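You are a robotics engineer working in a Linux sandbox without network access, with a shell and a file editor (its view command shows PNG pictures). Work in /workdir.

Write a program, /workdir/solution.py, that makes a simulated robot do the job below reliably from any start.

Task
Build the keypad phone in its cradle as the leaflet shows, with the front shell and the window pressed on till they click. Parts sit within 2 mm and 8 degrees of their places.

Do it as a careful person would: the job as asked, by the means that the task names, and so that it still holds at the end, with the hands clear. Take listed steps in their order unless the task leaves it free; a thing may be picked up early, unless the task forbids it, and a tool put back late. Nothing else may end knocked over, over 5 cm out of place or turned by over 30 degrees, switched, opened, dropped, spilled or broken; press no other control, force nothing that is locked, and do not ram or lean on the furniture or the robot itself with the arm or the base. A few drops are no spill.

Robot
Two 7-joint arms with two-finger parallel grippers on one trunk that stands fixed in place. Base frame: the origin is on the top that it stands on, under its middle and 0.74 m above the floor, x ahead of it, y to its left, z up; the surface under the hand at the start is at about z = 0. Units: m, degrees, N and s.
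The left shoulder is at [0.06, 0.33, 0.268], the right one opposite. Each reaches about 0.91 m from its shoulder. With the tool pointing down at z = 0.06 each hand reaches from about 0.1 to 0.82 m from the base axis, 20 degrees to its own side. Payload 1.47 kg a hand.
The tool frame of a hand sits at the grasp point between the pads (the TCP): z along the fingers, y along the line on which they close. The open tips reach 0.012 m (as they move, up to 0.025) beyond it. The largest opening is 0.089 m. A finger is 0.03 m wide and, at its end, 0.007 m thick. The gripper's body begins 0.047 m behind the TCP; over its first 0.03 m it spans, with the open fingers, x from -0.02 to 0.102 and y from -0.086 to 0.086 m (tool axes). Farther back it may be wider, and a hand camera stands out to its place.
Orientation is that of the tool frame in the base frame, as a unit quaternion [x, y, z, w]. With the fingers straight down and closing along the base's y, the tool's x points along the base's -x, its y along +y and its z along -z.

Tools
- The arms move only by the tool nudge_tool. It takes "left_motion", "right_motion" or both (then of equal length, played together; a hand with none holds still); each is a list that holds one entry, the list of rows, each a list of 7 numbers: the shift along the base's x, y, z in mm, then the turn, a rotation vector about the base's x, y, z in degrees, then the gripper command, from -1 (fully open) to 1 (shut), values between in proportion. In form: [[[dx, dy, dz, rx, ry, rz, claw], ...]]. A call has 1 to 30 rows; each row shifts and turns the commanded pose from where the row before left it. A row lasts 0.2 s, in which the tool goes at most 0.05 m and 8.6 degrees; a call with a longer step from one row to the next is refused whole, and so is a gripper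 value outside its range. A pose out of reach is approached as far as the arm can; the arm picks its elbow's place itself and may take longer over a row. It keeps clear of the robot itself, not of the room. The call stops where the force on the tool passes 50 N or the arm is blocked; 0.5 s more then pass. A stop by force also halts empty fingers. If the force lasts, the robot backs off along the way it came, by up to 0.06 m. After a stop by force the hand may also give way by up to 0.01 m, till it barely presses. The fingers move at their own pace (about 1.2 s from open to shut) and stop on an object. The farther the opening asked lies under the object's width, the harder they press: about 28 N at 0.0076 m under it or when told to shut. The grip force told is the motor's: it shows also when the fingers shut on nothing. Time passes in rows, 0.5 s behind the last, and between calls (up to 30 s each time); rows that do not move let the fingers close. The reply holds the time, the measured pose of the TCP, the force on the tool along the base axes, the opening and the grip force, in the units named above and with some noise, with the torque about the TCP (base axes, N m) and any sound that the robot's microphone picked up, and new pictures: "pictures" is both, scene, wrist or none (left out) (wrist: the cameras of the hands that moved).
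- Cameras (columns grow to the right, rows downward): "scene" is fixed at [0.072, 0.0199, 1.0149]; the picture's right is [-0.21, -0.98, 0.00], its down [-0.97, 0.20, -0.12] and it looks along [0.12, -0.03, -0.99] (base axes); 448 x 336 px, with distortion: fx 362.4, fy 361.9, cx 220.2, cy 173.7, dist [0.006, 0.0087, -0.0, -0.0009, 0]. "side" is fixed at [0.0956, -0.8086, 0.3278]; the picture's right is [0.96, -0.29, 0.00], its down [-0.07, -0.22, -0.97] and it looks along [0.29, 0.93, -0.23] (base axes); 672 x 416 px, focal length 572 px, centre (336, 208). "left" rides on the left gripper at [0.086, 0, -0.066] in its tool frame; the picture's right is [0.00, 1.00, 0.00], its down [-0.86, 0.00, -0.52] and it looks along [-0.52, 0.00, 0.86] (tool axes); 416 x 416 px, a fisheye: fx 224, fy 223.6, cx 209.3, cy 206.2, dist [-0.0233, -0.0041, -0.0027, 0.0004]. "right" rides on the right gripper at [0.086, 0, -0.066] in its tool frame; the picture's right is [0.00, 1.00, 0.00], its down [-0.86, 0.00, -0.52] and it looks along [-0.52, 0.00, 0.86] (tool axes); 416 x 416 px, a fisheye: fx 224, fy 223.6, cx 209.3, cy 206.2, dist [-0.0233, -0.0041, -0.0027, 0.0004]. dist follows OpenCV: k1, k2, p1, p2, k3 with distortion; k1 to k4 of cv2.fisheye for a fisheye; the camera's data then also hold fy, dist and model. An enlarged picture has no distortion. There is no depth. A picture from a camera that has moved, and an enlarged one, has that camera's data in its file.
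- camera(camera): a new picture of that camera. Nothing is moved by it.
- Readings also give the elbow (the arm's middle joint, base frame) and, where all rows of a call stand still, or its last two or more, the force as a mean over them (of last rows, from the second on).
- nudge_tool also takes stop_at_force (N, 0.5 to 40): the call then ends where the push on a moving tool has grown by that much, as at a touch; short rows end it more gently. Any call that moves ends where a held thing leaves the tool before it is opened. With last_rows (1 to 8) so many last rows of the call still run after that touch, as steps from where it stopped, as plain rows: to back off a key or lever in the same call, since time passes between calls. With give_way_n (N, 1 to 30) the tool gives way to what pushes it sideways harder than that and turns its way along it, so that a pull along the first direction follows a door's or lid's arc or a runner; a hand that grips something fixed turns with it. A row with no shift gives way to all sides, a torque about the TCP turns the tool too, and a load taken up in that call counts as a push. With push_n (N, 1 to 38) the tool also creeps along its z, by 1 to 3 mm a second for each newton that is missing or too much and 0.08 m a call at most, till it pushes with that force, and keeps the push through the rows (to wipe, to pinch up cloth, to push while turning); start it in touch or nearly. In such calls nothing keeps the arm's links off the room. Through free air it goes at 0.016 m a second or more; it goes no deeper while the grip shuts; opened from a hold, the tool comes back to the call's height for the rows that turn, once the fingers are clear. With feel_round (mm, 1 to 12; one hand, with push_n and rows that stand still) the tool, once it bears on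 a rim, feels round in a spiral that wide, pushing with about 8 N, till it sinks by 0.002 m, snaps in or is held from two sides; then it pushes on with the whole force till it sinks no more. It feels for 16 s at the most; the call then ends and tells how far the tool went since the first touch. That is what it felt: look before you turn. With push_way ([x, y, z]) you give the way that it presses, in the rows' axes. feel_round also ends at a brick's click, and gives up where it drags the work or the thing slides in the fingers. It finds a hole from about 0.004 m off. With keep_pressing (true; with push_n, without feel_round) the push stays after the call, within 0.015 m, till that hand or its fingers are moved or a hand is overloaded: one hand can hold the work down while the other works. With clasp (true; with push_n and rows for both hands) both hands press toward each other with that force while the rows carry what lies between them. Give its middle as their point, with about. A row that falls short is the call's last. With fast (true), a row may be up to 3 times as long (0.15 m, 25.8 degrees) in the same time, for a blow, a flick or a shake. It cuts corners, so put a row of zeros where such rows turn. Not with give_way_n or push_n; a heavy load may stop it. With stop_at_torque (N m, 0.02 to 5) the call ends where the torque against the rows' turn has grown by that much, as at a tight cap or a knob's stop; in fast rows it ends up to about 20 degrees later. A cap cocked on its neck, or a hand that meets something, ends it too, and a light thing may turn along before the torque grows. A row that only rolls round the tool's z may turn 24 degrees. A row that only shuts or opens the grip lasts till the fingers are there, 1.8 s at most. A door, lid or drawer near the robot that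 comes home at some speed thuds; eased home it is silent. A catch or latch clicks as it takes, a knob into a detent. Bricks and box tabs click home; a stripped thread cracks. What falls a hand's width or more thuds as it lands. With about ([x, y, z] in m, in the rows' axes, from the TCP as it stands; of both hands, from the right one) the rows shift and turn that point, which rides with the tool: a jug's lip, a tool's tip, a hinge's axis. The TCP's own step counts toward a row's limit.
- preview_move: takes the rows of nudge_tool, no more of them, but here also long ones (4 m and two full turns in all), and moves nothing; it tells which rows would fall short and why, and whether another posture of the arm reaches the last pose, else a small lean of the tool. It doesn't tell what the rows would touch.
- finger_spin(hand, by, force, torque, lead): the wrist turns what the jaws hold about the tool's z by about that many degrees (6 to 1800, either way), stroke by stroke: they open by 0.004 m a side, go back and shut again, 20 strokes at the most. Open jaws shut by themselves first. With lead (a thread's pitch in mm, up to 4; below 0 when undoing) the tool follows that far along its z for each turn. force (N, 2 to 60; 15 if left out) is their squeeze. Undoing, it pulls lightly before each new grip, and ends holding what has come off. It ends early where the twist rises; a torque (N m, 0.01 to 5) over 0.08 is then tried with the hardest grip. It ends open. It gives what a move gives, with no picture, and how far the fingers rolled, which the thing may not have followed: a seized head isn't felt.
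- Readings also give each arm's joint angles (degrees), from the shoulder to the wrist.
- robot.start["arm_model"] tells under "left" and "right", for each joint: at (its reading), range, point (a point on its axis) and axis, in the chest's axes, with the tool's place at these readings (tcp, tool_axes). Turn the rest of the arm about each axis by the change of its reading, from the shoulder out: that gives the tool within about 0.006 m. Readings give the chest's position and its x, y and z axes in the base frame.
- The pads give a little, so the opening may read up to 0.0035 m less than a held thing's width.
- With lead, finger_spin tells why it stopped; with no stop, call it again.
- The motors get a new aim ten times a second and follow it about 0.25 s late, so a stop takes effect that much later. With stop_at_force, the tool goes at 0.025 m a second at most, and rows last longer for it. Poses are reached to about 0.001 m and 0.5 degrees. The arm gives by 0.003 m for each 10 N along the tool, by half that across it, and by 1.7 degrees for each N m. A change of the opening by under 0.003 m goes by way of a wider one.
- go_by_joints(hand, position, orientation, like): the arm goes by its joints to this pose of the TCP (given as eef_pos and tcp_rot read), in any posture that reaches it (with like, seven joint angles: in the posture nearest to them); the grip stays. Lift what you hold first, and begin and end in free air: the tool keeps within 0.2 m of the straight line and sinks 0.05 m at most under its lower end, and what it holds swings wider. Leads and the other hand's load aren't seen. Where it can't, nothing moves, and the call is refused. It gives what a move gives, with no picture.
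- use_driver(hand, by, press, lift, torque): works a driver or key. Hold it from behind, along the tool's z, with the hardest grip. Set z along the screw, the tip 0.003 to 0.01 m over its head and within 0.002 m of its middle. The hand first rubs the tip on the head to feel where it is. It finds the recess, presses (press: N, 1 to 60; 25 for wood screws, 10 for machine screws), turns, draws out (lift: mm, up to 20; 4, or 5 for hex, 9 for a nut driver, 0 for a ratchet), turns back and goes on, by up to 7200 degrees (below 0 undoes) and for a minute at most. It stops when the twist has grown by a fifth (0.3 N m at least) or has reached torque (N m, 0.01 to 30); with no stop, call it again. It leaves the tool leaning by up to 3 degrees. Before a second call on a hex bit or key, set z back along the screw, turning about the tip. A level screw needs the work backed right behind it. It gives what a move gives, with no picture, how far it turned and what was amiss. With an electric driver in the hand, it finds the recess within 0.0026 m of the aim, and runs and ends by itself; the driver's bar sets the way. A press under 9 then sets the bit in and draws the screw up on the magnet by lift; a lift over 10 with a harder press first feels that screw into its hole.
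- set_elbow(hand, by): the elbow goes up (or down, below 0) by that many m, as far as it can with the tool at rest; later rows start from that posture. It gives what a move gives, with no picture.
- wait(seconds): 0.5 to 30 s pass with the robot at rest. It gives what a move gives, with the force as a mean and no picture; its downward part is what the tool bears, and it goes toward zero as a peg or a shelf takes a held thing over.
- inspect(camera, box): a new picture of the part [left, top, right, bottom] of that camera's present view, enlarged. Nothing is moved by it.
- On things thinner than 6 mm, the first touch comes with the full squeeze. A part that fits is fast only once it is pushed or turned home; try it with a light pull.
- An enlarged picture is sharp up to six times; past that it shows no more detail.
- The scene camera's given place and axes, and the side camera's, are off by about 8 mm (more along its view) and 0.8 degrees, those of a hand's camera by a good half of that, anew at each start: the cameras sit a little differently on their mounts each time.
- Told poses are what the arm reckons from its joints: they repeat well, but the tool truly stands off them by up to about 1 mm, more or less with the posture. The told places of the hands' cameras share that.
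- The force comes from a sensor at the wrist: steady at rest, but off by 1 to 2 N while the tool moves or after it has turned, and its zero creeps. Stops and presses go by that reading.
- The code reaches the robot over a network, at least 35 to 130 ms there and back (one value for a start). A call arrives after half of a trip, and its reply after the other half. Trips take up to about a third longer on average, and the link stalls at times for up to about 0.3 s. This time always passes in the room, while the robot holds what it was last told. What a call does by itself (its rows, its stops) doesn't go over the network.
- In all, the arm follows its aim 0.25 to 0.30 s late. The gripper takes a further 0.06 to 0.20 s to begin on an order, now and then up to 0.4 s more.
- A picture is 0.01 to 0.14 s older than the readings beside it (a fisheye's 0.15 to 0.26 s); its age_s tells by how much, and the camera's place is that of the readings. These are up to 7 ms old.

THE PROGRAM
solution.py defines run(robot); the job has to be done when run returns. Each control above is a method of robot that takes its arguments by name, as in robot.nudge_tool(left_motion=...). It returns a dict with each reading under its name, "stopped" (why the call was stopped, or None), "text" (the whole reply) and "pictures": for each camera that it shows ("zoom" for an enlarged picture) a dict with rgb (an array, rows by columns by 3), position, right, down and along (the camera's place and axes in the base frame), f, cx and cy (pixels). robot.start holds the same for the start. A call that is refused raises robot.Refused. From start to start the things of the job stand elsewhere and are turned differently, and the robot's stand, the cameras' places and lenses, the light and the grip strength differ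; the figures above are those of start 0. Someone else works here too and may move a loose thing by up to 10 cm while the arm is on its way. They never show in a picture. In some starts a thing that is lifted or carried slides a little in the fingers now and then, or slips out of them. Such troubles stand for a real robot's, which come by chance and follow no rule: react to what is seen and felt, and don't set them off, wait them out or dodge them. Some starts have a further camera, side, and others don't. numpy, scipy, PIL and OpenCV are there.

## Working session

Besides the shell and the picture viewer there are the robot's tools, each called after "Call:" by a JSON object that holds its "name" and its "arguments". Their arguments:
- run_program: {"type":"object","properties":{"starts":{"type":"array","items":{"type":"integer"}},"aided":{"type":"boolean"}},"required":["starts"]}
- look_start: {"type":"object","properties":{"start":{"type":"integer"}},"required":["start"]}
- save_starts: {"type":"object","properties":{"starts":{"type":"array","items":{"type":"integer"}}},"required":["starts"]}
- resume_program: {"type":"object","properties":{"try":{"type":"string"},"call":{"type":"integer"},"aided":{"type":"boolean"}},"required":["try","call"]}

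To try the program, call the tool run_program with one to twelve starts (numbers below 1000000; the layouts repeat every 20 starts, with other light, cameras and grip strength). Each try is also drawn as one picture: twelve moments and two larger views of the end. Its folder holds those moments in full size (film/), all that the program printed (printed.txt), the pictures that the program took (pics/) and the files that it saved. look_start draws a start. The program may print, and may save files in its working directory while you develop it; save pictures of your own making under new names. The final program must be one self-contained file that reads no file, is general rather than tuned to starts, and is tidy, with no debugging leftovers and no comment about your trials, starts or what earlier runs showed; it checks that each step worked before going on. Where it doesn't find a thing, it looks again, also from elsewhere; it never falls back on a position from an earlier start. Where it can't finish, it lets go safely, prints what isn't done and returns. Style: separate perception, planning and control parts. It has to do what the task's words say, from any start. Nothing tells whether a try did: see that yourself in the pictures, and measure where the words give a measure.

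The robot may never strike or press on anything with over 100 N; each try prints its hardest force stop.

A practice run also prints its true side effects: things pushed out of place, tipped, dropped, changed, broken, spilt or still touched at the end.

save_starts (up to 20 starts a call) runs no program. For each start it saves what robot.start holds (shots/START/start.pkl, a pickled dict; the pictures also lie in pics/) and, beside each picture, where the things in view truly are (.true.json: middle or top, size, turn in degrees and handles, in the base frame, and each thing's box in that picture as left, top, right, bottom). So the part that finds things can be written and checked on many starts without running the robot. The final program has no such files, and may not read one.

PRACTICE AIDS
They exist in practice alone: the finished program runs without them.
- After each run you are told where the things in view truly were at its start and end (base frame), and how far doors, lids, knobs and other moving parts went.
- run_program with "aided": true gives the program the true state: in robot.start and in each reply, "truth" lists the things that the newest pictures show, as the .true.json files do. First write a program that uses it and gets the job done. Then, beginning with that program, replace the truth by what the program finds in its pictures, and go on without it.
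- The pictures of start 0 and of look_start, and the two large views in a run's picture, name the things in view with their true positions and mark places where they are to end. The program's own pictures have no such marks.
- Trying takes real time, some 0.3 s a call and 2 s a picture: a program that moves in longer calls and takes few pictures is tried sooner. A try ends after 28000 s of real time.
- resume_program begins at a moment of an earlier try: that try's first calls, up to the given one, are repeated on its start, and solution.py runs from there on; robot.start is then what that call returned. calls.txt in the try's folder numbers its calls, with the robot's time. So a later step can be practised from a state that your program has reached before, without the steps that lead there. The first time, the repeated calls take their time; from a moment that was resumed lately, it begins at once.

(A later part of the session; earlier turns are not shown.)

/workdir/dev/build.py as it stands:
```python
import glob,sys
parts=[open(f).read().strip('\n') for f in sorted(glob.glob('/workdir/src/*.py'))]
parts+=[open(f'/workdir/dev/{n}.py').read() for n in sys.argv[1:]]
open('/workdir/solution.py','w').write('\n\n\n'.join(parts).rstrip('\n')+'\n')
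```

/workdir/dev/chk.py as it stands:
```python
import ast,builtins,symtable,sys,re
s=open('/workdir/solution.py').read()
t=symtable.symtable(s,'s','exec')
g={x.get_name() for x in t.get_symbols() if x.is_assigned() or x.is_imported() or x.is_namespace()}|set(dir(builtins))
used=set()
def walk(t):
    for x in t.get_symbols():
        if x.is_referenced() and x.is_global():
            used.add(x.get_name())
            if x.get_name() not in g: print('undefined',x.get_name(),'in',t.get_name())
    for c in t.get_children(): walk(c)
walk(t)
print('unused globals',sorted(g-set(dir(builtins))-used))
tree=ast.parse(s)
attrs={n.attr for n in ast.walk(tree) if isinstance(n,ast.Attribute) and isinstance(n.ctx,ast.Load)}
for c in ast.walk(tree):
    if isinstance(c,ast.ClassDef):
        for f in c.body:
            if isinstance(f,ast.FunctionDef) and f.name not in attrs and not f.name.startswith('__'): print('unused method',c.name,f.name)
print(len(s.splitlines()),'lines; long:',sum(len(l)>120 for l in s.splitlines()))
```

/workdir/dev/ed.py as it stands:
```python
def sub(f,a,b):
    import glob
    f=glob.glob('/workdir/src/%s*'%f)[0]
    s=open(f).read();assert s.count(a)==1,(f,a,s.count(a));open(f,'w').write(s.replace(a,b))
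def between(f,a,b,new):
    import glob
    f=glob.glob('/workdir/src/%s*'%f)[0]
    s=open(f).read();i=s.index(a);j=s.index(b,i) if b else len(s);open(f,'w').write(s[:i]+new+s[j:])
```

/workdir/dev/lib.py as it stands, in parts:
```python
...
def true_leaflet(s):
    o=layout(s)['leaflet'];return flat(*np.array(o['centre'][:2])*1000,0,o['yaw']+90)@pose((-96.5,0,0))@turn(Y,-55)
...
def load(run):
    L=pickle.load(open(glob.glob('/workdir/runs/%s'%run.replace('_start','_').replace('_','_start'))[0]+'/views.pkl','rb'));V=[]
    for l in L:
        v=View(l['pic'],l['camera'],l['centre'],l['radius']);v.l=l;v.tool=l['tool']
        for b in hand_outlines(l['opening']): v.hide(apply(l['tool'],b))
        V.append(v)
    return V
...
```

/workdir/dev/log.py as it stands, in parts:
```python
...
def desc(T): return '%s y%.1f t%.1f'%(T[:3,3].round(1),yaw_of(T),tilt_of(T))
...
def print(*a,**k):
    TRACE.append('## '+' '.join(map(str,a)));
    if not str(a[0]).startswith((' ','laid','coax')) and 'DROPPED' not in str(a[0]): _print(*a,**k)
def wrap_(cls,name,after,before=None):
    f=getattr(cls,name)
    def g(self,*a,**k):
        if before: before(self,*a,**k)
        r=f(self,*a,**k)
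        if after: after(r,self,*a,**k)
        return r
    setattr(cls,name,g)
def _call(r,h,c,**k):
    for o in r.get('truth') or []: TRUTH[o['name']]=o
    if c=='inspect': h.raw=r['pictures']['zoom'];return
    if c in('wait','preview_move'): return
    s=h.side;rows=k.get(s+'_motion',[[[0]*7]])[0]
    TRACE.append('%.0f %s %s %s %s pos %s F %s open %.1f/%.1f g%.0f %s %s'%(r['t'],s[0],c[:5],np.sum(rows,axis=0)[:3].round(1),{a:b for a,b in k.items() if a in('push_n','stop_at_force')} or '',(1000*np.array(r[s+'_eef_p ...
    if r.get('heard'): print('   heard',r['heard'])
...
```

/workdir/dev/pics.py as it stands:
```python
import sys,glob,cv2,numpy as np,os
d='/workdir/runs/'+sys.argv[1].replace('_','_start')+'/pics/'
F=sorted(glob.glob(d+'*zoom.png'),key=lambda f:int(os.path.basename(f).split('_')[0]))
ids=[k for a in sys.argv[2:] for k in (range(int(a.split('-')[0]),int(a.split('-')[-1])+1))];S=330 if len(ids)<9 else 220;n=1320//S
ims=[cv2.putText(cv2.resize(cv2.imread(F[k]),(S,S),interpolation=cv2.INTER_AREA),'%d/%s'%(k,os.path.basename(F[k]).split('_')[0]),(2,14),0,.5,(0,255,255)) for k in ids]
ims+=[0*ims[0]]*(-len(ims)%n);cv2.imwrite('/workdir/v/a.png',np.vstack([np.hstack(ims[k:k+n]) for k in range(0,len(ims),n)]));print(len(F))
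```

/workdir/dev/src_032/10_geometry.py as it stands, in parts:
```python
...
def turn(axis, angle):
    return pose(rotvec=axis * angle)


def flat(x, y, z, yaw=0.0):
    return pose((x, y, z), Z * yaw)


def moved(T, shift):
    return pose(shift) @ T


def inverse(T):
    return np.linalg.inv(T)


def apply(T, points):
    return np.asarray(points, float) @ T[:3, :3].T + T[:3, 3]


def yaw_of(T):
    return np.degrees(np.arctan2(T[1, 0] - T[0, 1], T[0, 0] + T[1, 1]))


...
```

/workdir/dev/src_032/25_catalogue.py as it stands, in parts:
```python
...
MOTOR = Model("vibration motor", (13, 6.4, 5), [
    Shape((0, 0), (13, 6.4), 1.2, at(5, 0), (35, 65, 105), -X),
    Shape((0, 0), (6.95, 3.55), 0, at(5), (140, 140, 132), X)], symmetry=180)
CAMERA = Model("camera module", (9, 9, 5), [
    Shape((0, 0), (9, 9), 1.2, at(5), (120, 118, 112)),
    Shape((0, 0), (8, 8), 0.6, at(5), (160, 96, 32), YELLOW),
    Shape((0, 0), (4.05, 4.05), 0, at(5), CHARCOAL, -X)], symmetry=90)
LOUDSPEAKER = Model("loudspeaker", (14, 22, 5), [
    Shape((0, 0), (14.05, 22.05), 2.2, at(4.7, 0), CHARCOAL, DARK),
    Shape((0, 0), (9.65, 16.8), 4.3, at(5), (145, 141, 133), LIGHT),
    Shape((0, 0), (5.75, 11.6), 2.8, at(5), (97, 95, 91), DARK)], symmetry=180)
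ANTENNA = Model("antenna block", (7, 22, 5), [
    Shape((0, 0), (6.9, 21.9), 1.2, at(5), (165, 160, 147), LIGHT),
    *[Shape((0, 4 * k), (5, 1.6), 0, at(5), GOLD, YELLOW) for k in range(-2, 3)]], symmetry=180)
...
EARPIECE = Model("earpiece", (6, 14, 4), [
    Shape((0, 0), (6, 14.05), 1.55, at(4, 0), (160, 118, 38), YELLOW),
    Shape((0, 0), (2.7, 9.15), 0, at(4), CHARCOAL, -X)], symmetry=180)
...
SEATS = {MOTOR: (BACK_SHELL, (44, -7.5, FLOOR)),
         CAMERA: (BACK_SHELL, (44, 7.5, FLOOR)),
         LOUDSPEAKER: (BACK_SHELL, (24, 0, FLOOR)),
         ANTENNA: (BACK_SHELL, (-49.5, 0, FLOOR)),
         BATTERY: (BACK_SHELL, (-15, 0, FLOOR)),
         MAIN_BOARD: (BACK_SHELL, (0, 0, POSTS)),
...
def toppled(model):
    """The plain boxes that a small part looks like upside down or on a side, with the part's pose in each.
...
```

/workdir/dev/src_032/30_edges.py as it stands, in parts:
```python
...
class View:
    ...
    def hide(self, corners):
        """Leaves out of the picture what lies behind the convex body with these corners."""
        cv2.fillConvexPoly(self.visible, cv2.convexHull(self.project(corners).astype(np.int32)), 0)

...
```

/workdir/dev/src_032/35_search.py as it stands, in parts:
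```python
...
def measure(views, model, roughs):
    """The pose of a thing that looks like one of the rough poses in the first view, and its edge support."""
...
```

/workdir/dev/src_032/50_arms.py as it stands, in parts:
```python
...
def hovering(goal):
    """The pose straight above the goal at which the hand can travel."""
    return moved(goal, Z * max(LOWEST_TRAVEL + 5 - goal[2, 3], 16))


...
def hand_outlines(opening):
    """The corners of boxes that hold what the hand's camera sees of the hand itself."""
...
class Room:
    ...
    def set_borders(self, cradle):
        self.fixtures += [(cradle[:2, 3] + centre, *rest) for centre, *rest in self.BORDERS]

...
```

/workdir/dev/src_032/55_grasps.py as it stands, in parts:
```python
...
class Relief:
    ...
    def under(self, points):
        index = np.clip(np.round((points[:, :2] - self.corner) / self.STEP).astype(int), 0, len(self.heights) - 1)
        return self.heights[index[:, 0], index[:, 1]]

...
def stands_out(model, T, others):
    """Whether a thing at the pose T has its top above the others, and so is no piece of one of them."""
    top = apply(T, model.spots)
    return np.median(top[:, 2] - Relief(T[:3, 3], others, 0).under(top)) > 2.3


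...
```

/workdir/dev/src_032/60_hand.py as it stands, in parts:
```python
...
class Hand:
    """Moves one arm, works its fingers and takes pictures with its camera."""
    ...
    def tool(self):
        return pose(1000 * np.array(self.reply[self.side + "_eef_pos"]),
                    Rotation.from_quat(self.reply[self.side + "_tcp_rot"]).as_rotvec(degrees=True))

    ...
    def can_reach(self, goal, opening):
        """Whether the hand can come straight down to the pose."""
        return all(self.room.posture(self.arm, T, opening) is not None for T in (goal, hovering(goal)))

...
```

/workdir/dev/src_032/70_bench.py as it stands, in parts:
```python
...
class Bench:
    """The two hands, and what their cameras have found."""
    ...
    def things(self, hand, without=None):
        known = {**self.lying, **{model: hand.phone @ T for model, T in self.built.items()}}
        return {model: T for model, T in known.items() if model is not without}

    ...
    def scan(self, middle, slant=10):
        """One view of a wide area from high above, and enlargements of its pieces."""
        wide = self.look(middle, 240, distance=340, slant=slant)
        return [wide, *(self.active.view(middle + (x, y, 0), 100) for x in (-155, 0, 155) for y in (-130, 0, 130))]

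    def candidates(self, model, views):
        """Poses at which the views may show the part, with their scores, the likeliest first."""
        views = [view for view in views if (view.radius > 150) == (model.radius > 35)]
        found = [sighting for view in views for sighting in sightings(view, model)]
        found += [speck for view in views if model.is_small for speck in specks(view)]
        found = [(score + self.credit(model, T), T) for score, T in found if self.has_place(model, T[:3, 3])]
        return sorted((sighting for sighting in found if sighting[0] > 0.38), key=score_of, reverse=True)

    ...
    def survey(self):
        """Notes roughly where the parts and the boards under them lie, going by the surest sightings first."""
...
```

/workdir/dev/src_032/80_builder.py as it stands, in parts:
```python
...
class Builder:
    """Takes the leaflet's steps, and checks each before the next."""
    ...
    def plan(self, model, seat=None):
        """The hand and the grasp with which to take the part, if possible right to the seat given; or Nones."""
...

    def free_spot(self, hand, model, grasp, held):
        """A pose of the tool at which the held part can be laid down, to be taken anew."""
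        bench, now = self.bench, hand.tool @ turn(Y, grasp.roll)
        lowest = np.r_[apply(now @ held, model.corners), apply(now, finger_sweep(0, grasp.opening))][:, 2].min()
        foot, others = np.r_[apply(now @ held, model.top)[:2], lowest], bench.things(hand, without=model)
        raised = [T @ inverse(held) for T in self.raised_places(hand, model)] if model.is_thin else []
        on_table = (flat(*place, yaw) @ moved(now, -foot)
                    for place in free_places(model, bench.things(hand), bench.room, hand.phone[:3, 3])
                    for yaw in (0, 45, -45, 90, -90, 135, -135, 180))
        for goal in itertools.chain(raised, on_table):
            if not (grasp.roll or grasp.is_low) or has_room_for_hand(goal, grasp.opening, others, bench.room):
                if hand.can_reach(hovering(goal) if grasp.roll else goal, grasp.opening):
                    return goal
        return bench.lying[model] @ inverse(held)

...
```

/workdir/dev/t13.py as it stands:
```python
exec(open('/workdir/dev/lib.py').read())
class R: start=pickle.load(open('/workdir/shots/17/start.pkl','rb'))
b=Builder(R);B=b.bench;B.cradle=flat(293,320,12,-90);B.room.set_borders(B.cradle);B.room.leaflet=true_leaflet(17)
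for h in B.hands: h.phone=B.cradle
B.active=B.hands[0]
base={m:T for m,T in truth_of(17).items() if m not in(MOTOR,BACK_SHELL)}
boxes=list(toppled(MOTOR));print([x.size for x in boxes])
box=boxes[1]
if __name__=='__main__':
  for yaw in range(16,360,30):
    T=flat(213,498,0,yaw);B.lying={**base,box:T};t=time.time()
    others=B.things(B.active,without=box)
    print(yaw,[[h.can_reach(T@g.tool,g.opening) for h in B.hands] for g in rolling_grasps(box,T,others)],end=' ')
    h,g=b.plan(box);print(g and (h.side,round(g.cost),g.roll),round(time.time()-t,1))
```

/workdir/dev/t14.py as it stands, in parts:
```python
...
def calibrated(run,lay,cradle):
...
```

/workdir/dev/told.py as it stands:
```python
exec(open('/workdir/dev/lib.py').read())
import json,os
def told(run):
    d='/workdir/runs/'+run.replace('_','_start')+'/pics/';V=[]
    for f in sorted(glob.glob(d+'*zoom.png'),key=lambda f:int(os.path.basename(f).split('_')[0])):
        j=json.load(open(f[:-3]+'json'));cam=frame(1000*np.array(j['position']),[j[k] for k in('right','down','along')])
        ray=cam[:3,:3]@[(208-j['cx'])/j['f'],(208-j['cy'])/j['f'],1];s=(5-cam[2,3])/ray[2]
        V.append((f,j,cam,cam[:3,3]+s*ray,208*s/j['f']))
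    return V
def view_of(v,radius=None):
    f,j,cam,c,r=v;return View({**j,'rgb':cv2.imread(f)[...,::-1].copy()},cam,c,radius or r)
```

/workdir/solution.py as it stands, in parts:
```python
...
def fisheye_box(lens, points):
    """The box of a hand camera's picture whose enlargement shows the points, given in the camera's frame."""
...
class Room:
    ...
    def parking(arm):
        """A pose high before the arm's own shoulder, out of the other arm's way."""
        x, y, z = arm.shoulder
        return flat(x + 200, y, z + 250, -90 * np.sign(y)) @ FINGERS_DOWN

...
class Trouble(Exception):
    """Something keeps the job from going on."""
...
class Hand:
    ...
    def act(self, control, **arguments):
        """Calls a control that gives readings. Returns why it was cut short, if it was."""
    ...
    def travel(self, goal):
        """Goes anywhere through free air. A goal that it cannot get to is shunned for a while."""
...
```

```bash
cd /workdir && cat > dev/t15.py <<'E'
__name__='x'
exec(open('/workdir/dev/t14.py').read())
V,M,ms=calibrated('032_157',17,flat(293,320,12,-90))
class R: start=pickle.load(open('/workdir/shots/17/start.pkl','rb'))
b=Builder(R);B=b.bench;B.cradle=flat(292.3,319,12,-90.4);B.room.set_borders(B.cradle);B.room.leaflet=true_leaflet(17)
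for h in B.hands: h.phone=B.cradle
B.active=B.hands[1];K=[20]
def view(hand,target,radius):
    k=K[0];K[0]+=1;f,j,cam,c,r=V[k];tool=cam@inverse(M)
    v=view_of((f,j,tool@ms[1],target,radius))
    if radius<50: print('view',k,target.round(),c.round())
    for x in hand_outlines(60): v.hide(apply(tool,x))
    return v
Hand.view=view;Bench.look=lambda s,t,r,**k:view(None,t,r)
B.survey()
for m,T in B.lying.items(): print(m.name,m.size,desc(T))
B.disturbed.add(MOTOR);B.lying[MOTOR]=flat(281,274,8);K[0]=54
C=B.candidates(MOTOR,B.scan(np.array([281,274,5.])))
for s,T in C[:4]: print(round(s,2),desc(T))
so=stands_out
def stands_out(*a): r=so(*a);print('stands_out',a[0].size,desc(a[1]),r);return r
rt=recognise_toppled
def recognise_toppled(v,g): r=rt(v,g);print('rt',[(round(x[0],2),x[1].size[2]) for x in g],bool(r));return r
near=min(C,key=lambda c:np.linalg.norm(c[1][:2,3]-(226,326)))[1]
for k in (64,175,343):
    K[0]=k;r=B.measure(MOTOR,near);print(k,r and (r[0].size,desc(r[1])))
E
timeout 250 python3 dev/t15.py
```

```text
parts board [170. 170.   5.] [337.33 512.03  -0.  ] y1.4 t0.0
parts board [170. 190.   5.] [230.68 106.98   0.  ] y114.1 t0.0
camera module [9. 9. 5.] [338.25 390.5    5.  ] y0.0 t0.0
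vibration motor [13.   6.4  5. ] [228.25 372.25   5.  ] y0.0 t0.0
battery [53. 34.  5.] [363.31 619.37   8.19] y48.2 t0.0
key mat [39. 33.  7.] [189.71  45.29   7.21] y-65.9 t0.0
stand [25. 19. 12.] [189.71  45.29   0.  ] y-65.9 t0.0
antenna block [ 7. 22.  5.] [169.75 526.     5.  ] y120.0 t0.0
display [41. 35.  4.] [155.09 121.37  12.  ] y-65.7 t0.0
stand [27. 21. 12.] [155.09 121.37   0.  ] y-65.7 t0.0
earpiece [ 6. 14.  4.] [341.25 293.5    5.  ] y132.0 t0.0
display window [44. 38.  2.] [211.55 156.86   0.  ] y114.2 t0.0
stand [30. 24. 12.] [211.55 156.86   0.  ] y114.2 t0.0
main board [106.  42.   1.] [385.05 516.56  12.  ] y-88.4 t0.0
stand [92. 28. 12.] [385.05 516.56   0.  ] y-88.4 t0.0
front shell [112.   47.   10.2] [289.13 133.03   1.69] y-65.7 t0.0
loudspeaker [14. 22.  5.] [425. 451.   5.] y0.0 t0.0
0.67 [225.5  325.25   5.  ] y0.0 t0.0
0.67 [225. 326.   5.] y0.0 t0.0
0.67 [224. 327.   5.] y0.0 t0.0
0.65 [225.5  325.75   5.  ] y0.0 t0.0
view 64 [226. 326.  10.] [225. 324.   5.]
view 65 [229. 327.  10.] [229. 329.   5.]
view 66 [228. 327.  10.] [228. 329.   5.]
rt [(np.float64(0.94), np.float64(4.999999999999999)), (np.float64(0.92), np.float64(4.999999999999999)), (np.float64(0.83), np.float64(4.999999999999999)), (np.float64(0.77), np.float64(4.999999999999999)), (np.float64(0.7), np.float64(4.999999999999999)), (np.float64(0.67), np.float64(13.0)), (np.float64(0.66), np.float64(13.0)), (np.float64(0.66), np.float64(13.0)), (np.float64(0.64), np.float64(13.0)), (np.float64(0.63), np.float64(13.0)), (np.float64(0.59), np.float64(6.3999999999999995))] True
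stands_out [ 6.4 13.   5. ] [227.38 326.84   0.91] y92.2 t0.0 True
64 (array([ 6.4, 13. ,  5. ]), '[227.18 326.86   0.  ] y92.1 t0.0')
view 175 [226. 326.  10.] [223. 325.   5.]
view 176 [229. 327.  10.] [228. 329.   5.]
view 177 [228. 327.  10.] [229. 329.   5.]
rt [(np.float64(0.92), np.float64(4.999999999999999)), (np.float64(0.91), np.float64(4.999999999999999)), (np.float64(0.8), np.float64(4.999999999999999)), (np.float64(0.77), np.float64(4.999999999999999)), (np.float64(0.66), np.float64(13.0)), (np.float64(0.66), np.float64(4.999999999999999)), (np.float64(0.64), np.float64(13.0)), (np.float64(0.64), np.float64(13.0)), (np.float64(0.64), np.float64(13.0)), (np.float64(0.63), np.float64(13.0)), (np.float64(0.61), np.float64(6.3999999999999995)), (np.float64(0.61), np.float64(6.3999999999999995))] True
stands_out [ 6.4 13.   5. ] [227.33 326.87   1.3 ] y92.2 t0.0 True
175 (array([ 6.4, 13. ,  5. ]), '[227.05 326.87   0.  ] y92.2 t0.0')
view 343 [226. 326.  10.] [225. 326.   5.]
view 344 [229. 325.  10.] [230. 326.   5.]
view 345 [228. 325.  10.] [230. 326.   5.]
rt [(np.float64(0.89), np.float64(4.999999999999999)), (np.float64(0.87), np.float64(4.999999999999999)), (np.float64(0.79), np.float64(4.999999999999999)), (np.float64(0.77), np.float64(6.3999999999999995)), (np.float64(0.75), np.float64(6.3999999999999995)), (np.float64(0.75), np.float64(4.999999999999999)), (np.float64(0.68), np.float64(4.999999999999999)), (np.float64(0.65), np.float64(13.0)), (np.float64(0.65), np.float64(6.3999999999999995)), (np.float64(0.64), np.float64(6.3999999999999995)), (np.float64(0.64), np.float64(13.0)), (np.float64(0.63), np.float64(13.0)), (np.float64(0.62), np.float64(13.0)), (np.float64(0.62), np.float64(13.0)), (np.float64(0.6), np.float64(6.3999999999999995))] True
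stands_out [ 6.4 13.   5. ] [227.68 326.38   0.36] y92.2 t0.0 True
343 (array([ 6.4, 13. ,  5. ]), '[227.65 326.45   0.  ] y92.2 t0.0')
```

```bash
cd /workdir && python3 - <<'E'
exec(open('/workdir/dev/ed.py').read())
sub('80','''    def free_spot(self, hand, model, grasp, held):''','''    def can_tip_over(self, box, T, others):
        """Whether a hand could tip a toppled part over, were it set on the table under the pose T."""
        T = flat(*T[:2, 3], 0, yaw_of(T))
        return any(hand.can_reach(T @ grasp.tool, grasp.opening)
                   for grasp in rolling_grasps(box, T, others) for hand in self.bench.hands)

    def free_spot(self, hand, model, grasp, held):''')
sub('80','''                if hand.can_reach(hovering(goal) if grasp.roll else goal, grasp.opening):
                    return goal
''','''                is_in_reach = hand.can_reach(hovering(goal) if grasp.roll else goal, grasp.opening)
                if is_in_reach and (model in SEATS or grasp.roll or self.can_tip_over(model, goal @ held, others)):
                    return goal
''')
sub('55','''    """Whether a thing at the pose T has its top above the others, and so is no piece of one of them."""''','''    """Whether most of a thing at the pose T is above the others, so that it is no piece of one of them."""''')
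sub('55','''.under(top)) > 2.3''','''.under(top)) > max(2.3, model.size[2] - 5)''')
E
cat > dev/t16.py <<'E'
__name__='x'
exec(open('/workdir/dev/t13.py').read())
def put(h,T):
    h.reply={**h.reply,h.side+'_eef_pos':T[:3,3]/1000,h.side+'_tcp_rot':Rotation.from_matrix(T[:3,:3]).as_quat()}
cases={'a':[(MOTOR,1,213,498,y) for y in (136,196,256,316)]+[(MOTOR,1,213,460,200)],
       'b':[(LOUDSPEAKER,1,213,470,200),(EARPIECE,1,213,470,230),(CAMERA,1,213,470,180),(ANTENNA,1,213,470,250)]}[sys.argv[1]]
for m,i,x,y,yaw in cases:
    box=list(toppled(m))[i];T=flat(x,y,0,yaw);B.lying={**{k:v for k,v in base.items() if k is not m},box:T}
    h,g=b.plan(box);print(m.name,yaw,h.side,g.roll,end=' ')
    if not g.roll:
        put(h,moved(T@g.tool,40*Z));held=inverse(g.tool);t=time.time()
        G=b.free_spot(h,box,g,held)@held;print('->',desc(G),'%.1fs'%(time.time()-t),end=' ')
        others=B.things(h,without=box)
        print([b.can_tip_over(box,moved(G,d*X)@turn(Z,e),others) for d,e in((0,0),(2,6),(-2,-6),(-2,6),(2,-6))],stands_out(box,moved(G,-2*Z),others),end='')
    print(flush=True)
E
export OMP_NUM_THREADS=1; (timeout 120 python3 dev/t16.py a > v/ta.txt 2>&1 &  timeout 120 python3 dev/t16.py b > v/tb.txt 2>&1; wait); cat v/ta.txt v/tb.txt; sed -n 146,166p runs/032_start157/calls.txt | tr '\n' ';'; cat dev/log.py
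```

```text
[array([ 6.4, 13. ,  5. ]), array([ 5. , 13. ,  6.4]), array([ 5. ,  6.4, 13. ])]
vibration motor 136 left 0.0 -> [233. 220.  -0.] y91.0 t0.0 0.3s [True, True, True, True, False] True
vibration motor 196 left 0.0 -> [233. 220.  -0.] y106.0 t0.0 0.3s [True, True, True, True, True] True
vibration motor 256 left 0.0 -> [233. 220.   0.] y-149.0 t0.0 0.6s [True, True, True, True, True] True
vibration motor 316 left 0.0 -> [233. 220.  -0.] y-89.0 t0.0 0.3s [True, True, True, True, True] True
vibration motor 200 left 0.0 -> [233. 220.  -0.] y155.0 t0.0 0.3s [True, True, True, True, True] True
[array([ 6.4, 13. ,  5. ]), array([ 5. , 13. ,  6.4]), array([ 5. ,  6.4, 13. ])]
loudspeaker 200 left 0.0 -> [293. 440.  -0.] y-115.0 t0.0 0.6s [True, True, True, True, True] True
earpiece 230 left 0.0 -> [233. 220.   0.] y-175.0 t0.0 0.3s [True, True, True, True, True] True
camera module 180 left 0.0 -> [233. 220.   0.] y90.0 t0.0 0.3s [True, True, True, True, True] True
antenna block 250 left 0.0 -> [293. 440.   0.] y-110.0 t0.0 0.3s [True, True, True, True, True] True
146 205.5 s nudge_tool;147 207.4 s go_by_joints;148 209.4 s nudge_tool;149 210.4 s wait;150 210.5 s inspect;151 214.7 s go_by_joints;152 215.7 s wait;153 215.8 s inspect;154 216.0 s inspect;155 216.1 s inspect;156 216.1 s inspect;157 216.2 s inspect;158 216.2 s inspect;159 216.3 s inspect;160 216.3 s inspect;161 216.4 s inspect;162 216.4 s inspect;163 223.6 s go_by_joints;164 228.5 s go_by_joints;165 229.5 s wait;166 229.5 s inspect;import pickle,time,sys
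np.set_printoptions(suppress=True,linewidth=200,precision=2)
LOG=[];TRACE=[];T0=time.time();TRUTH={}
TN={'battery':'grey battery','display':'small display'}
def desc(T): return '%s y%.1f t%.1f'%(T[:3,3].round(1),yaw_of(T),tilt_of(T))
def tru(m):
    o=TRUTH.get(TN.get(m.name,m.name))
    return '' if o is None else 'TRUE %d,%d,%d y%d t%d'%(*np.round(np.array(o['centre'])*1000),o['yaw'],o['tilt'])
_print=print
def print(*a,**k):
    TRACE.append('## '+' '.join(map(str,a)));
    if not str(a[0]).startswith((' ','laid','coax')) and 'DROPPED' not in str(a[0]): _print(*a,**k)
def wrap_(cls,name,after,before=None):
    f=getattr(cls,name)
    def g(self,*a,**k):
        if before: before(self,*a,**k)
        r=f(self,*a,**k)
        if after: after(r,self,*a,**k)
        return r
    setattr(cls,name,g)
def _call(r,h,c,**k):
    for o in r.get('truth') or []: TRUTH[o['name']]=o
    if c=='inspect': h.raw=r['pictures']['zoom'];return
    if c in('wait','preview_move'): return
    s=h.side;rows=k.get(s+'_motion',[[[0]*7]])[0]
    TRACE.append('%.0f %s %s %s %s pos %s F %s open %.1f/%.1f g%.0f %s %s'%(r['t'],s[0],c[:5],np.sum(rows,axis=0)[:3].round(1),{a:b for a,b in k.items() if a in('push_n','stop_at_force')} or '',(1000*np.array(r[s+'_eef_pos'])).round(1),r[s+'_ft_force'],1000*r[s+'_opening'],h.asked_opening,r[s+'_finger_force'],(r['stopped'] or '')[:75],r.get('heard') or ''))
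    if r.get('heard'): print('   heard',r['heard'])
wrap_(Hand,'call',_call)
def _view(v,h,centre,radius):
    LOG.append(dict(pic={k:h.raw[k] for k in('rgb','f','cx','cy')},camera=v.camera,tool=h.tool,opening=h.opening,side=h.side,centre=np.array(centre),radius=radius,truth=dict(TRUTH)))
wrap_(Hand,'view',_view)
_bf=best_fit;LAST=[0]
def best_fit(*a,**k):
    r=_bf(*a,**k);LAST[:]=r[1],LAST[0]
    if len(a)>3 and a[3]==(3,3,0,0.2,0.2,3):
        t=LOG[-1]['tool'];print('   v%d in hand %.2f'%(len(LOG)-1,r[1]),difference(inverse(t)@r[0],inverse(t)@a[2][0]).round(1),tru(a[1]),'exp',apply(a[2][0],a[1].top/2).round(1))
    if len(a[0])==1: LOG[-1].setdefault('fits',[]).append((a[1].name,a[2][0],r[0]))
    return r
_me=measure;SUP=[]
def measure(*a):
    r=_me(*a);SUP.append(r[1]);return r
_cl=clearest
def clearest(*a):
    r=_cl(*a)
    if a[3]==0: SUP.append(-r[0])
    return r
wrap_(Bench,'measure',lambda r,b,m,n:print('   v%d measured'%(len(LOG)-1),m.name,b.active.side,'%.2f'%(SUP+[0])[0],'/'.join('%.2f'%x for x in SUP[1:]),'NONE near %s'%n[:3,3].round() if r is None else desc(r[1])+('' if r[0] is m else ' BOX%s'%r[0].size),tru(m)),lambda *a:SUP.clear())
wrap_(Bench,'confirm',lambda r,b,h,m,T:print('   v%d confirm %.2f'%(len(LOG)-1,LAST[1]),difference(r,T)[[0,1,5]].round(1)))
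wrap_(Bench,'sight_seat',lambda r,b,h,m,T:print('   v%d seat %.2f'%(len(LOG)-1,LAST[0]),difference(h.phone,h.old)[[0,1,5]].round(1)),lambda b,h,m,T:setattr(h,'old',h.phone))
wrap_(Bench,'calibrate',lambda r,b,h:print('   v%d calibrated'%(len(LOG)-1),h.side,desc(h.phone)))
wrap_(Bench,'find_leaflet',lambda r,b:print('   v%d cradle'%(len(LOG)-1),desc(b.cradle),'leaflet',desc(b.room.leaflet)))
def _sv(r,b):
    out=[]
    for m in SEATS:
        o=TRUTH.get(TN.get(m.name,m.name))
        if m not in b.lying: out.append(m.name+' MISSING')
        elif o and np.linalg.norm(1000*np.array(o['centre'][:2])-b.lying[m][:2,3])>6: out.append(m.name+' OFF '+desc(b.lying[m])+tru(m))
    print('   v%d survey'%(len(LOG)-1),out,[desc(b.lying[m]) for m in PARTS_BOARDS if m in b.lying])
wrap_(Bench,'survey',_sv)
wrap_(Builder,'install',None,lambda b,m:print('   ===== %s t=%.0f real %.0f'%(m.name,b.bench.active.reply['t'],time.time()-T0)))
def _pl(r,b,m,*_):
    h,g=r;b.g=g
    if g is None: return print("   plan NONE")
    print('   plan',h.side,'cost %.1f w%.0f bite %.1f drop %.1f off %.0f tilt %.0f'%(g.cost,g.width,g.bite,g.drop,apply(inverse(g.tool),m.top)[0],180-tilt_of(g.tool)),g.seat_yaw,g.roll or '')
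wrap_(Builder,'plan',_pl)
def _fl(r,h,goal,step=1.0):
    if (step==1 or r) and sys._getframe(2).f_code.co_name!='touch': print('   feel',r,difference(h.tool,goal)[:3].round(1))
wrap_(Hand,'feel',_fl)
wrap_(Hand,'grip',lambda r,h,*a,**k:print('   grip %.1f %.0fN'%(h.opening,h.reply[h.side+'_finger_force']),k or ''))
_tc=Builder.touch
def touch(*a):
    r=_tc(*a);print('   touch %.1f'%r);return r
Builder.touch=staticmethod(touch)
def _st(r,h,goal,s,u=9):
    if u<9: print('   settle',r,len(TRACE)-h.n0,difference(h.tool,goal)[:3].round(1))
wrap_(Hand,'settle',_st,lambda h,*a:setattr(h,'n0',len(TRACE)))
Mishap.__init__=lambda s,*a:(Exception.__init__(s,*a),print('   !',str(a[0]).replace('go_by_joints was refused: it found no way there; nothing moved','R')[:50]))[0]
wrap_(Builder,'coax',None,lambda b,h,m:print('coax',m.name,difference(b.bench.seat(h,m,like=b.bench.lying[m]),b.bench.lying[m]).round(1)))
wrap_(Bench,'is_at_seat',lambda r,b,h,m,w:w[1]==6 and print('   off',difference(b.seat(h,m,like=b.lying[m]),b.lying[m])[[0,1,5]].round(1)))
wrap_(Builder,'lay_down',lambda r,b,h,m,*a:print('laid down',m.name))
wrap_(Builder,'drag_clear',lambda r,b,m:print('   dragged to',desc(b.bench.lying[m])))
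wrap_(Builder,'press_home',lambda r,b,h,m:print('   done',tru(m)))
wrap_(Hand,'creep',lambda r,h,g,j:print('   crept',(h.joints-j).round()),lambda h,g,j:print('   creep',h.side,desc(h.tool),desc(g)))
_run=run
def run(robot):
    try: _run(robot)
    finally:
        pickle.dump(LOG,open('views.pkl','wb'));open('trace.txt','w').write('\n'.join(TRACE)+'\n');_print('real',round(time.time()-T0))
_ia=is_absent
def is_absent(v,m,T):
    r=_ia(v,m,T);print('   v%d review'%(len(LOG)-1),m.name[:5],'%.2f %.2f'%(search(v,m,T[:3,3],2.5)[0][0],LAST[0]),'ABSENT' if r else '');return r
```

Call:
{"name": "save_starts", "arguments": {"starts": [157]}}

```text
shots/157: start.pkl, pics/000_scene.true.json, pics/000_right.true.json, pics/000_left.true.json, pics/000_side.true.json
```

```bash
cd /workdir && python3 - <<'E'
import pickle,json,numpy as np
st=pickle.load(open('shots/157/start.pkl','rb'))
st={k:v for k,v in st.items() if k not in('text','truth')}
st['pictures']={s:{k:v for k,v in st['pictures'][s].items() if k!='rgb'} for s in('left','right')}
lit=repr(json.loads(json.dumps(st,default=lambda a:np.asarray(a).tolist())))
open('dev/t17.py','w').write('START='+lit+'''
_run2=run
def run(robot):
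    class Proxy:
        start=START
        def __getattr__(s,k): return getattr(robot,k)
    _run2(Proxy())
def _begin(b):
    for h in b.bench.hands:
        h.act('wait',seconds=0.5);h.aim=h.tool
        if h.tool[2,3]<200: h.travel(b.bench.room.parking(h.arm))
wrap_(Builder,'build',None,_begin)
def _mark(r,b): b.disturbed.add(MOTOR);b.lying[MOTOR]=flat(227,327,5)
wrap_(Bench,'survey',_mark)
_plan=Builder.plan;FORCED=[]
def plan_(b,m,*a):
    global rolling_grasps
    if m in SEATS or m.symmetry!=360 or FORCED: return _plan(b,m,*a)
    FORCED.append(1);keep=rolling_grasps;rolling_grasps=lambda *a:()
    try: return _plan(b,m,*a)
    finally: rolling_grasps=keep
Builder.plan=plan_
def _cap(h,*a,**k):
    if time.time()-T0>1800 or len(TRACE)>1100: raise Trouble('test time cap')
wrap_(Hand,'view',None,_cap)
''')
E
python3 dev/build.py log t17 && python3 -B -c "
import solution as s
class R: start=s.START
print(s.Builder(R).bench.hands[1].mount.round(1))"
```

```text
[[ -0.   -0.9  -0.5  87.5]
 [  1.   -0.   -0.    0.2]
 [  0.   -0.5   0.9 -66. ]
 [  0.    0.    0.    1. ]]
```

Call:
{"name": "resume_program", "arguments": {"try": "032_start157", "call": 149}}

```text
start 157: the program crashed; ended at 229 s after 11 calls; force stops 0; side effects: none; picture: runs/034_start157/film.png
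truly, at the start (base frame, m): antenna block middle [0.169, 0.527, 0.003], turned -56.0 degrees; loudspeaker middle [0.426, 0.463, 0.007], turned -180.0 degrees; camera module middle [0.339, 0.396, 0.003], turned -89.0 degrees; vibration motor middle [0.227, 0.373, 0.003], turned -177.0 degrees; grey battery middle [0.363, 0.621, 0.006], turned 48.0 degrees; main board middle [0.385, 0.517, 0.013], turned -89.0 degrees; key mat middle [0.192, 0.046, 0.015], turned -65.0 degrees; small display middle [0.157, 0.123, 0.014], turned -65.0 degrees; earpiece middle [0.343, 0.298, 0.002], turned -51.0 degrees; front shell middle [0.29, 0.134, 0.011], turned -65.0 degrees; display window middle [0.217, 0.145, 0.013], turned -65.0 degrees; connector bracket middle [0.365, -0.149, 0.007], turned -90.0 degrees; parts board middle [0.232, 0.108, 0.006], turned -65.0 degrees; leaflet middle [0.582, 0.34, 0.133], turned -94.0 degrees; new battery middle [0.365, -0.217, 0.014], turned -90.0 degrees; parts board middle [0.323, -0.215, 0.006], turned -90.0 degrees
truly, at the end (base frame, m): antenna block middle [0.169, 0.527, 0.003], turned -56.0 degrees; loudspeaker middle [0.426, 0.463, 0.007], turned -180.0 degrees; grey battery middle [0.363, 0.621, 0.006], turned 48.0 degrees; main board middle [0.385, 0.517, 0.013], turned -89.0 degrees; key mat middle [0.192, 0.046, 0.015], turned -65.0 degrees; small display middle [0.157, 0.123, 0.014], turned -65.0 degrees; front shell middle [0.29, 0.134, 0.011], turned -65.0 degrees; display window middle [0.217, 0.145, 0.013], turned -65.0 degrees
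real 257
Traceback (most recent call last):
  File "solution.py", line 2209, in run
    _run2(Proxy())
    ~~~~~^^^^^^^^^
  File "solution.py", line 2194, in run
    try: _run(robot)
         ~~~~^^^^^^^
  File "solution.py", line 2098, in run
    builder.build()
    ~~~~~~~~~~~~~^^
  File "solution.py", line 2125, in g
    r=f(self,*a,**k)
  File "solution.py", line 2086, in build
    self.persist(step)
    ~~~~~~~~~~~~^^^^^^
  File "solution.py", line 2077, in persist
    return step(*arguments)
  File "solution.py", line 1542, in find_cradle
    view = self.look(np.array([x, y, CRADLE_SIZE[2]]), 240, distance=330, slant=5)
  File "solution.py", line 1531, in look
    return hand.view(target, radius)
           ~~~~~~~~~^^^^^^^^^^^^^^^^
  File "solution.py", line 2125, in g
    r=f(self,*a,**k)
  File "solution.py", line 2125, in g
    r=f(self,*a,**k)
  File "solution.py", line 1459, in view
    box = fisheye_box(self.lens, apply(inverse(camera), circle))
  File "solution.py", line 406, in fisheye_box
    box = np.clip(np.sort(pixels, axis=0)[1:3], [[0], [50]], len(lens["rgb"]) - np.array([[50], [0]]))
                                                                 ~~~~^^^^^^^
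KeyError: 'rgb'
```

```bash
cd /workdir && cat >> dev/t17.py <<'E'
for _p in START['pictures'].values(): _p['rgb']=np.zeros((416,416,3),np.uint8)
E
grep -n "lens\[" src/*.py; python3 dev/build.py log t17 && python3 -B -c "
import solution as s,numpy as np,pickle
st=pickle.load(open('shots/157/start.pkl','rb'))
P=np.array([s.apply(s.flat(0,0,100,y),20*s.X) for y in range(0,360,30)])
print(s.fisheye_box(s.START['pictures']['left'],P),s.fisheye_box(st['pictures']['left'],P))"
```

```text
src/30_edges.py:42:    bent = angle * np.polyval([*lens["dist"][::-1], 1], angle ** 2)
src/30_edges.py:43:    pixels = unit(corners) * bent * lens["f"] + (lens["cx"], lens["cy"])
src/30_edges.py:44:    box = np.clip(np.sort(pixels, axis=0)[1:3], [[0], [50]], len(lens["rgb"]) - np.array([[50], [0]]))
src/60_hand.py:32:        camera = frame(1000 * np.array(self.lens["position"]), [self.lens[k] for k in ("right", "down", "along")])
[166, 163, 253, 250] [166, 163, 253, 250]
```

Call:
{"name": "resume_program", "arguments": {"try": "032_start157", "call": 149}}

```text
start 157: the program ran to its end; ended at 1442 s after 892 calls; force stops 0; side effects: none; picture: runs/035_start157/film.png
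truly, at the start (base frame, m): antenna block middle [0.169, 0.527, 0.003], turned -56.0 degrees; loudspeaker middle [0.426, 0.463, 0.007], turned -180.0 degrees; camera module middle [0.339, 0.396, 0.003], turned -89.0 degrees; vibration motor middle [0.227, 0.373, 0.003], turned -177.0 degrees; grey battery middle [0.363, 0.621, 0.006], turned 48.0 degrees; main board middle [0.385, 0.517, 0.013], turned -89.0 degrees; key mat middle [0.192, 0.046, 0.015], turned -65.0 degrees; small display middle [0.157, 0.123, 0.014], turned -65.0 degrees; earpiece middle [0.343, 0.298, 0.002], turned -51.0 degrees; front shell middle [0.29, 0.134, 0.011], turned -65.0 degrees; display window middle [0.217, 0.145, 0.013], turned -65.0 degrees; connector bracket middle [0.365, -0.149, 0.007], turned -90.0 degrees; parts board middle [0.232, 0.108, 0.006], turned -65.0 degrees; leaflet middle [0.582, 0.34, 0.133], turned -94.0 degrees; new battery middle [0.365, -0.217, 0.014], turned -90.0 degrees; parts board middle [0.323, -0.215, 0.006], turned -90.0 degrees
truly, at the end (base frame, m): antenna block middle [0.294, 0.369, 0.016], turned -91.0 degrees; loudspeaker middle [0.293, 0.296, 0.016], turned -90.0 degrees; camera module middle [0.301, 0.276, 0.016], turned 0.0 degrees; vibration motor middle [0.286, 0.276, 0.016], turned 90.0 degrees; grey battery middle [0.363, 0.621, 0.006], turned 48.0 degrees; main board middle [0.385, 0.517, 0.013], turned -89.0 degrees; key mat middle [0.192, 0.046, 0.015], turned -65.0 degrees; small display middle [0.157, 0.123, 0.014], turned -65.0 degrees; earpiece middle [0.343, 0.298, 0.002], turned -51.0 degrees; front shell middle [0.29, 0.134, 0.011], turned -65.0 degrees; display window middle [0.217, 0.145, 0.013], turned -65.0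 degrees
Trying again: the right arm cannot get past the robot itself.
Trying again: the loudspeaker slipped out of the fingers.
Trying again: the antenna block does not sit in its seat.
Trying again: the antenna block lies beside its seat.
Giving up: test time cap.
Not done: antenna block, battery, main board, earpiece, display, key mat, front shell, display window.
real 1805
```

```bash
cd /workdir && python3 dev/build.py && python3 dev/chk.py; python3 -B -c "import solution; print('ok')"; diff dev/solution_032.py solution.py; cut -c1-150 runs/035_start157/printed.txt | head -210
```

```text
unused globals ['GOLD', 'GREEN', 'PINS', 'run']
2106 lines; long: 0
ok
1224c1224
<     """Whether a thing at the pose T has its top above the others, and so is no piece of one of them."""
---
>     """Whether most of a thing at the pose T is above the others, so that it is no piece of one of them."""
1226c1226
<     return np.median(top[:, 2] - Relief(T[:3, 3], others, 0).under(top)) > 2.3
---
>     return np.median(top[:, 2] - Relief(T[:3, 3], others, 0).under(top)) > max(2.3, model.size[2] - 5)
1875a1876,1881
>     def can_tip_over(self, box, T, others):
>         """Whether a hand could tip a toppled part over, were it set on the table under the pose T."""
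>         T = flat(*T[:2, 3], 0, yaw_of(T))
>         return any(hand.can_reach(T @ grasp.tool, grasp.opening)
>                    for grasp in rolling_grasps(box, T, others) for hand in self.bench.hands)
> 
1887c1893,1894
<                 if hand.can_reach(hovering(goal) if grasp.roll else goal, grasp.opening):
---
>                 is_in_reach = hand.can_reach(hovering(goal) if grasp.roll else goal, grasp.opening)
>                 if is_in_reach and (model in SEATS or grasp.roll or self.can_tip_over(model, goal @ held, others)):
Trying again: the right arm cannot get past the robot itself.
Trying again: the loudspeaker slipped out of the fingers.
Trying again: the antenna block does not sit in its seat.
Trying again: the antenna block lies beside its seat.
Giving up: test time cap.
Not done: antenna block, battery, main board, earpiece, display, key mat, front shell, display window.
real 1805
```

```bash
cd /workdir && grep '^##' runs/035_start157/trace.txt | cut -c4-150 | sed 's/^ *//' | grep -v "NONE near" | head -190; python3 dev/pics.py 035_157 0
```

```text
v6 cradle [295.9 320.6  12. ] y-90.3 t0.0 leaflet [483.9 336.6   0. ] y-4.5 t55.0
feel True [ 0.2 -0.1  4.1]
v9 calibrated left [292.5 319.9  12.1] y-91.2 t0.0
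feel True [-0.1  0.5  3.6]
v13 calibrated right [293.9 319.2  11.6] y-89.4 t0.0
v43 survey [] ['[335.5 514.3   0. ] y0.3 t0.0', '[233.1 106.1   0. ] y115.1 t0.0']
===== vibration motor t=333 real 267
v59 measured vibration motor right 0.60 -0.85 [228.2 326.7   0. ] y93.1 t0.0 BOX[ 6.4 13.   5. ] 
plan right cost 0.0 w13 bite 4.6 drop 0.0 off -13 tilt 0 None 62.001267557495346
v60 confirm 0.87 [ 0.2 -0.3 -0.1]
feel False [0.1 0.6 1.3]
grip 12.8 9N 
feel True [-0.3 -0.   4.2]
laid down vibration motor
v64 measured vibration motor right 0.57 -0.82 [214.4 238.7   0. ] y-177.3 t0.0 BOX[ 5.  13.   6.4] 
plan right cost 10.0 w5 bite 4.2 drop 0.0 off -0 tilt 0 None 
v65 confirm 0.77 [0.7 0.5 1.8]
feel False [0.2 0.1 0.1]
grip 5.2 26N 
feel True [0.1 0.2 3.9]
laid down vibration motor
v191 measured vibration motor right 0.54 -0.83 [333.6 198.9   0. ] y5.0 t0.0 BOX[ 6.4 13.   5. ] 
plan right cost 0.0 w13 bite 4.6 drop 0.0 off -13 tilt 0 None 62.001267557495346
v192 confirm 0.75 [ 0.1 -0.4 -0. ]
feel True [-0.2  0.5  1.1]
grip 12.8 9N 
! R
creep right [334.1 156.8  68.5] y0.0 t180.0 [214.9 227.5  63. ] y-85.1 t118.0
crept [ 2. -0. -2.  0.  0.  0.  0.]
feel True [-0.1 -0.2  3.5]
laid down vibration motor
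v195 measured vibration motor right 0.60 -0.86 [213.1 238.8   0. ] y95.4 t0.0 BOX[ 6.4 13.   5. ] 
plan right cost 0.0 w13 bite 4.6 drop 0.0 off -13 tilt 0 None 62.001267557495346
v196 confirm 1.00 [ 1.2  0.  -0.1]
feel True [ 0.8 -0.2  1.3]
grip 12.8 9N 
! R
creep right [213.4 251.2  62.9] y0.0 t179.9 [215.1 407.3  63. ] y-84.4 t117.9
! R
! the right arm cannot get past the robot itself
Trying again: the right arm cannot get past the robot itself.
feel True [-0.2  0.2  9.9]
v199 measured vibration motor right 0.60 -0.84 [213.9 239.    0. ] y96.5 t0.0 BOX[ 6.4 13.   5. ] 
plan right cost 0.0 w13 bite 4.6 drop 0.0 off -13 tilt 0 None 62.001267557495346
v200 confirm 0.98 [ 1.4  0.1 -0.2]
feel True [ 0.2 -0.   1.3]
grip 12.8 8N 
feel True [ 0.2 -0.3  3.8]
laid down vibration motor
v204 measured vibration motor right 0.59 -0.83 [333.9 198.3   0. ] y96.9 t0.0 BOX[ 5.  13.   6.4] 
plan right cost 0.0 w13 bite 6.0 drop 0.0 off -12 tilt 0 None 60.0
v205 confirm 0.86 [ 0.5  0.5 -0.2]
feel True [0.1 0.6 1.2]
grip 12.8 8N 
feel True [-0.   0.2  4. ]
laid down vibration motor
v207 measured vibration motor right 1.00  [213.2 240.2   0. ] y7.7 t0.0 
plan right cost 3.6 w6 bite 4.2 drop 1.8 off -12 tilt 0 0 
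touch -0.1
v208 confirm 0.89 [0.3 0.3 0.2]
settle False 3 [-0.2 -0.1 -0.2]
grip 6.4 26N 
v209 in hand 0.85 [-0.3  0.3  0.   0.   0.  -0.5]  exp [286.8 274.6  40.4]
v210 seat 0.71 [-0.2 -0.   0. ]
settle False 2 [-0.2  0.1  0.2]
v211 confirm 0.51 [-0.1 -0.7  0.5]
touch 0.3
v212 seat 0.74 [-0.3 -0.1 -0. ]
v213 confirm 0.53 [-0.1 -0.3  0.3]
off [ 0.1  0.3 -0.3]
done 
===== camera module t=1044 real 1321
v215 measured camera module left 0.65  [341.7 396.3   0. ] y-0.0 t0.0 
plan left cost 9.0 w9 bite 4.2 drop 4.8 off -12 tilt 0 180 
touch 0.2
v216 confirm 1.00 [-3.2  0.2  0.2]
settle False 1 [ 0.2 -0.4  0.2]
grip 9.2 22N 
v217 in hand 1.00 [-0.2 -0.4  0.  -0.  -0.1  0.9]  exp [298.7 275.9  39.4]
v218 seat 0.60 [ 0.7 -0.2  0. ]
settle False 2 [ 0.   0.3 -0.4]
v219 confirm 1.00 [-0.3 -0.5 -0.1]
touch -0.1
v220 seat 0.68 [ 0.4  0.  -0. ]
v221 confirm 1.00 [ 0.  -0.3 -0.3]
off [-0.   0.3  0.3]
done 
===== loudspeaker t=1098 real 1380
v223 measured loudspeaker left 0.59 0.96 [426.1 462.9   4.6] y-0.5 t46.0 
plan left cost 11.4 w22 bite 4.2 drop 0.0 off 8 tilt 46 None 
v224 confirm 0.82 [-5.   0.5 -0.2]
feel False [ 0.4  0.3 -0.1]
grip 22.0 27N 
feel True [-0.1  0.4  8.4]
laid down loudspeaker
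v226 measured loudspeaker left 0.92  [214.4 501.3   0. ] y-0.1 t0.0 
v227 review vibra 0.94 0.61 
v228 review camer 0.89 1.00 
plan left cost 2.3 w22 bite 4.2 drop 1.8 off 2 tilt 0 180 
touch 0.2
v229 confirm 0.97 [ 0.5 -1.2  0. ]
settle False 2 [0.1 0.2 0.2]
grip 22.0 27N 
! the loudspeaker slipped out of the fingers
Trying again: the loudspeaker slipped out of the fingers.
v244 measured loudspeaker left 0.82  [270.5 422.9   3.7] y69.2 t18.4 
v245 review vibra 0.91 0.61 
v246 review camer 0.95 1.00 
plan right cost 13.4 w22 bite 4.1 drop 0.0 off -8 tilt 0 None 
v247 confirm 0.90 [2.2 0.1 2.1]
feel True [ 0.1 -0.   0.8]
grip 22.0 26N 
feel True [-0.  0.  4.]
laid down loudspeaker
v249 measured loudspeaker right 0.96  [212.9 240.8   0. ] y71.4 t0.0 
v250 review vibra 0.90 0.53 
v251 review camer 0.92 1.00 
plan right cost 2.3 w22 bite 4.2 drop 1.8 off 2 tilt 0 0 
touch -0.2
v252 confirm 0.96 [ 0.4 -0.3 -0. ]
settle False 1 [-0.2  0.  -0.3]
grip 22.0 27N 
v253 in hand 1.00 [-0.2  0.2 -0.  -0.   0.3 -0.1]  exp [293.2 295.   40.5]
v254 seat 0.78 [-0.1  0.4  0. ]
settle False 1 [0.1 0.1 0.3]
v255 confirm 0.70 [-0.6  0.4 -0.1]
touch 0.3
v256 seat 0.72 [-0.7  0.1  0. ]
v257 confirm 0.61 [-0.1  0.6 -0.6]
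off [ 0.1 -0.6  0.6]
done 
===== antenna block t=1288 real 1608
v259 measured antenna block left 1.00 1.00 [169.6 528.8   0. ] y123.2 t0.0 
plan left cost 6.4 w7 bite 3.9 drop 2.8 off 11 tilt 15 180 
touch 0.2
v260 confirm 1.00 [-1.8 -2.8  0.4]
settle False 4 [-0.3  0.2 -0.2]
grip 6.8 25N 
v261 in hand 0.89 [ 0.   0.2  0.   0.3 -0.5  1.3]  exp [294.6 369.1  37.6]
v262 seat 0.39 [ 0.6 -0.5  0. ]
feel True [1.  0.1 2.7]
settle False 5 [ 0.1 -0.3  0.1]
v263 confirm 0.62 [-1.6  0.2 -1.3]
touch 1.4
touch 1.3
v264 seat 0.15 [0. 0. 0.]
v265 confirm 0.89 [-0.1 -1.5 -5.3]
! the antenna block does not sit in its seat
Trying again: the antenna block does not sit in its seat.
v267 measured antenna block left 0.88  [298.9 368.9  15.5] y88.0 t5.4 
v268 review vibra 0.93 0.51 
v269 review camer 0.90 1.00 
v270 review louds 0.94 0.82 
coax antenna block [-3.6 -0.1 -1.9 -0.6  5.3  0.8]
touch -0.9
v271 confirm 1.00 [-3.1 -0.5 -0.7]
! the antenna block lies beside its seat
Trying again: the antenna block lies beside its seat.
v273 measured antenna block left 0.88 1.00 [294.3 368.8  15.6] y88.3 t0.0 
v274 review vibra 0.93 0.54 
v275 review camer 0.94 1.00 
v276 review louds 0.94 0.81 
coax antenna block [ 1.   0.  -2.   0.   0.   0.5]
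touch -2.0
v277 confirm 1.00 [-1.9 -0.5 -0.5]
touch -0.1
v278 seat 0.20 [0. 0. 0.]
Giving up: test time cap.
Not done: antenna block, battery, main board, earpiece, display, key mat, front shell, display window.
279
```

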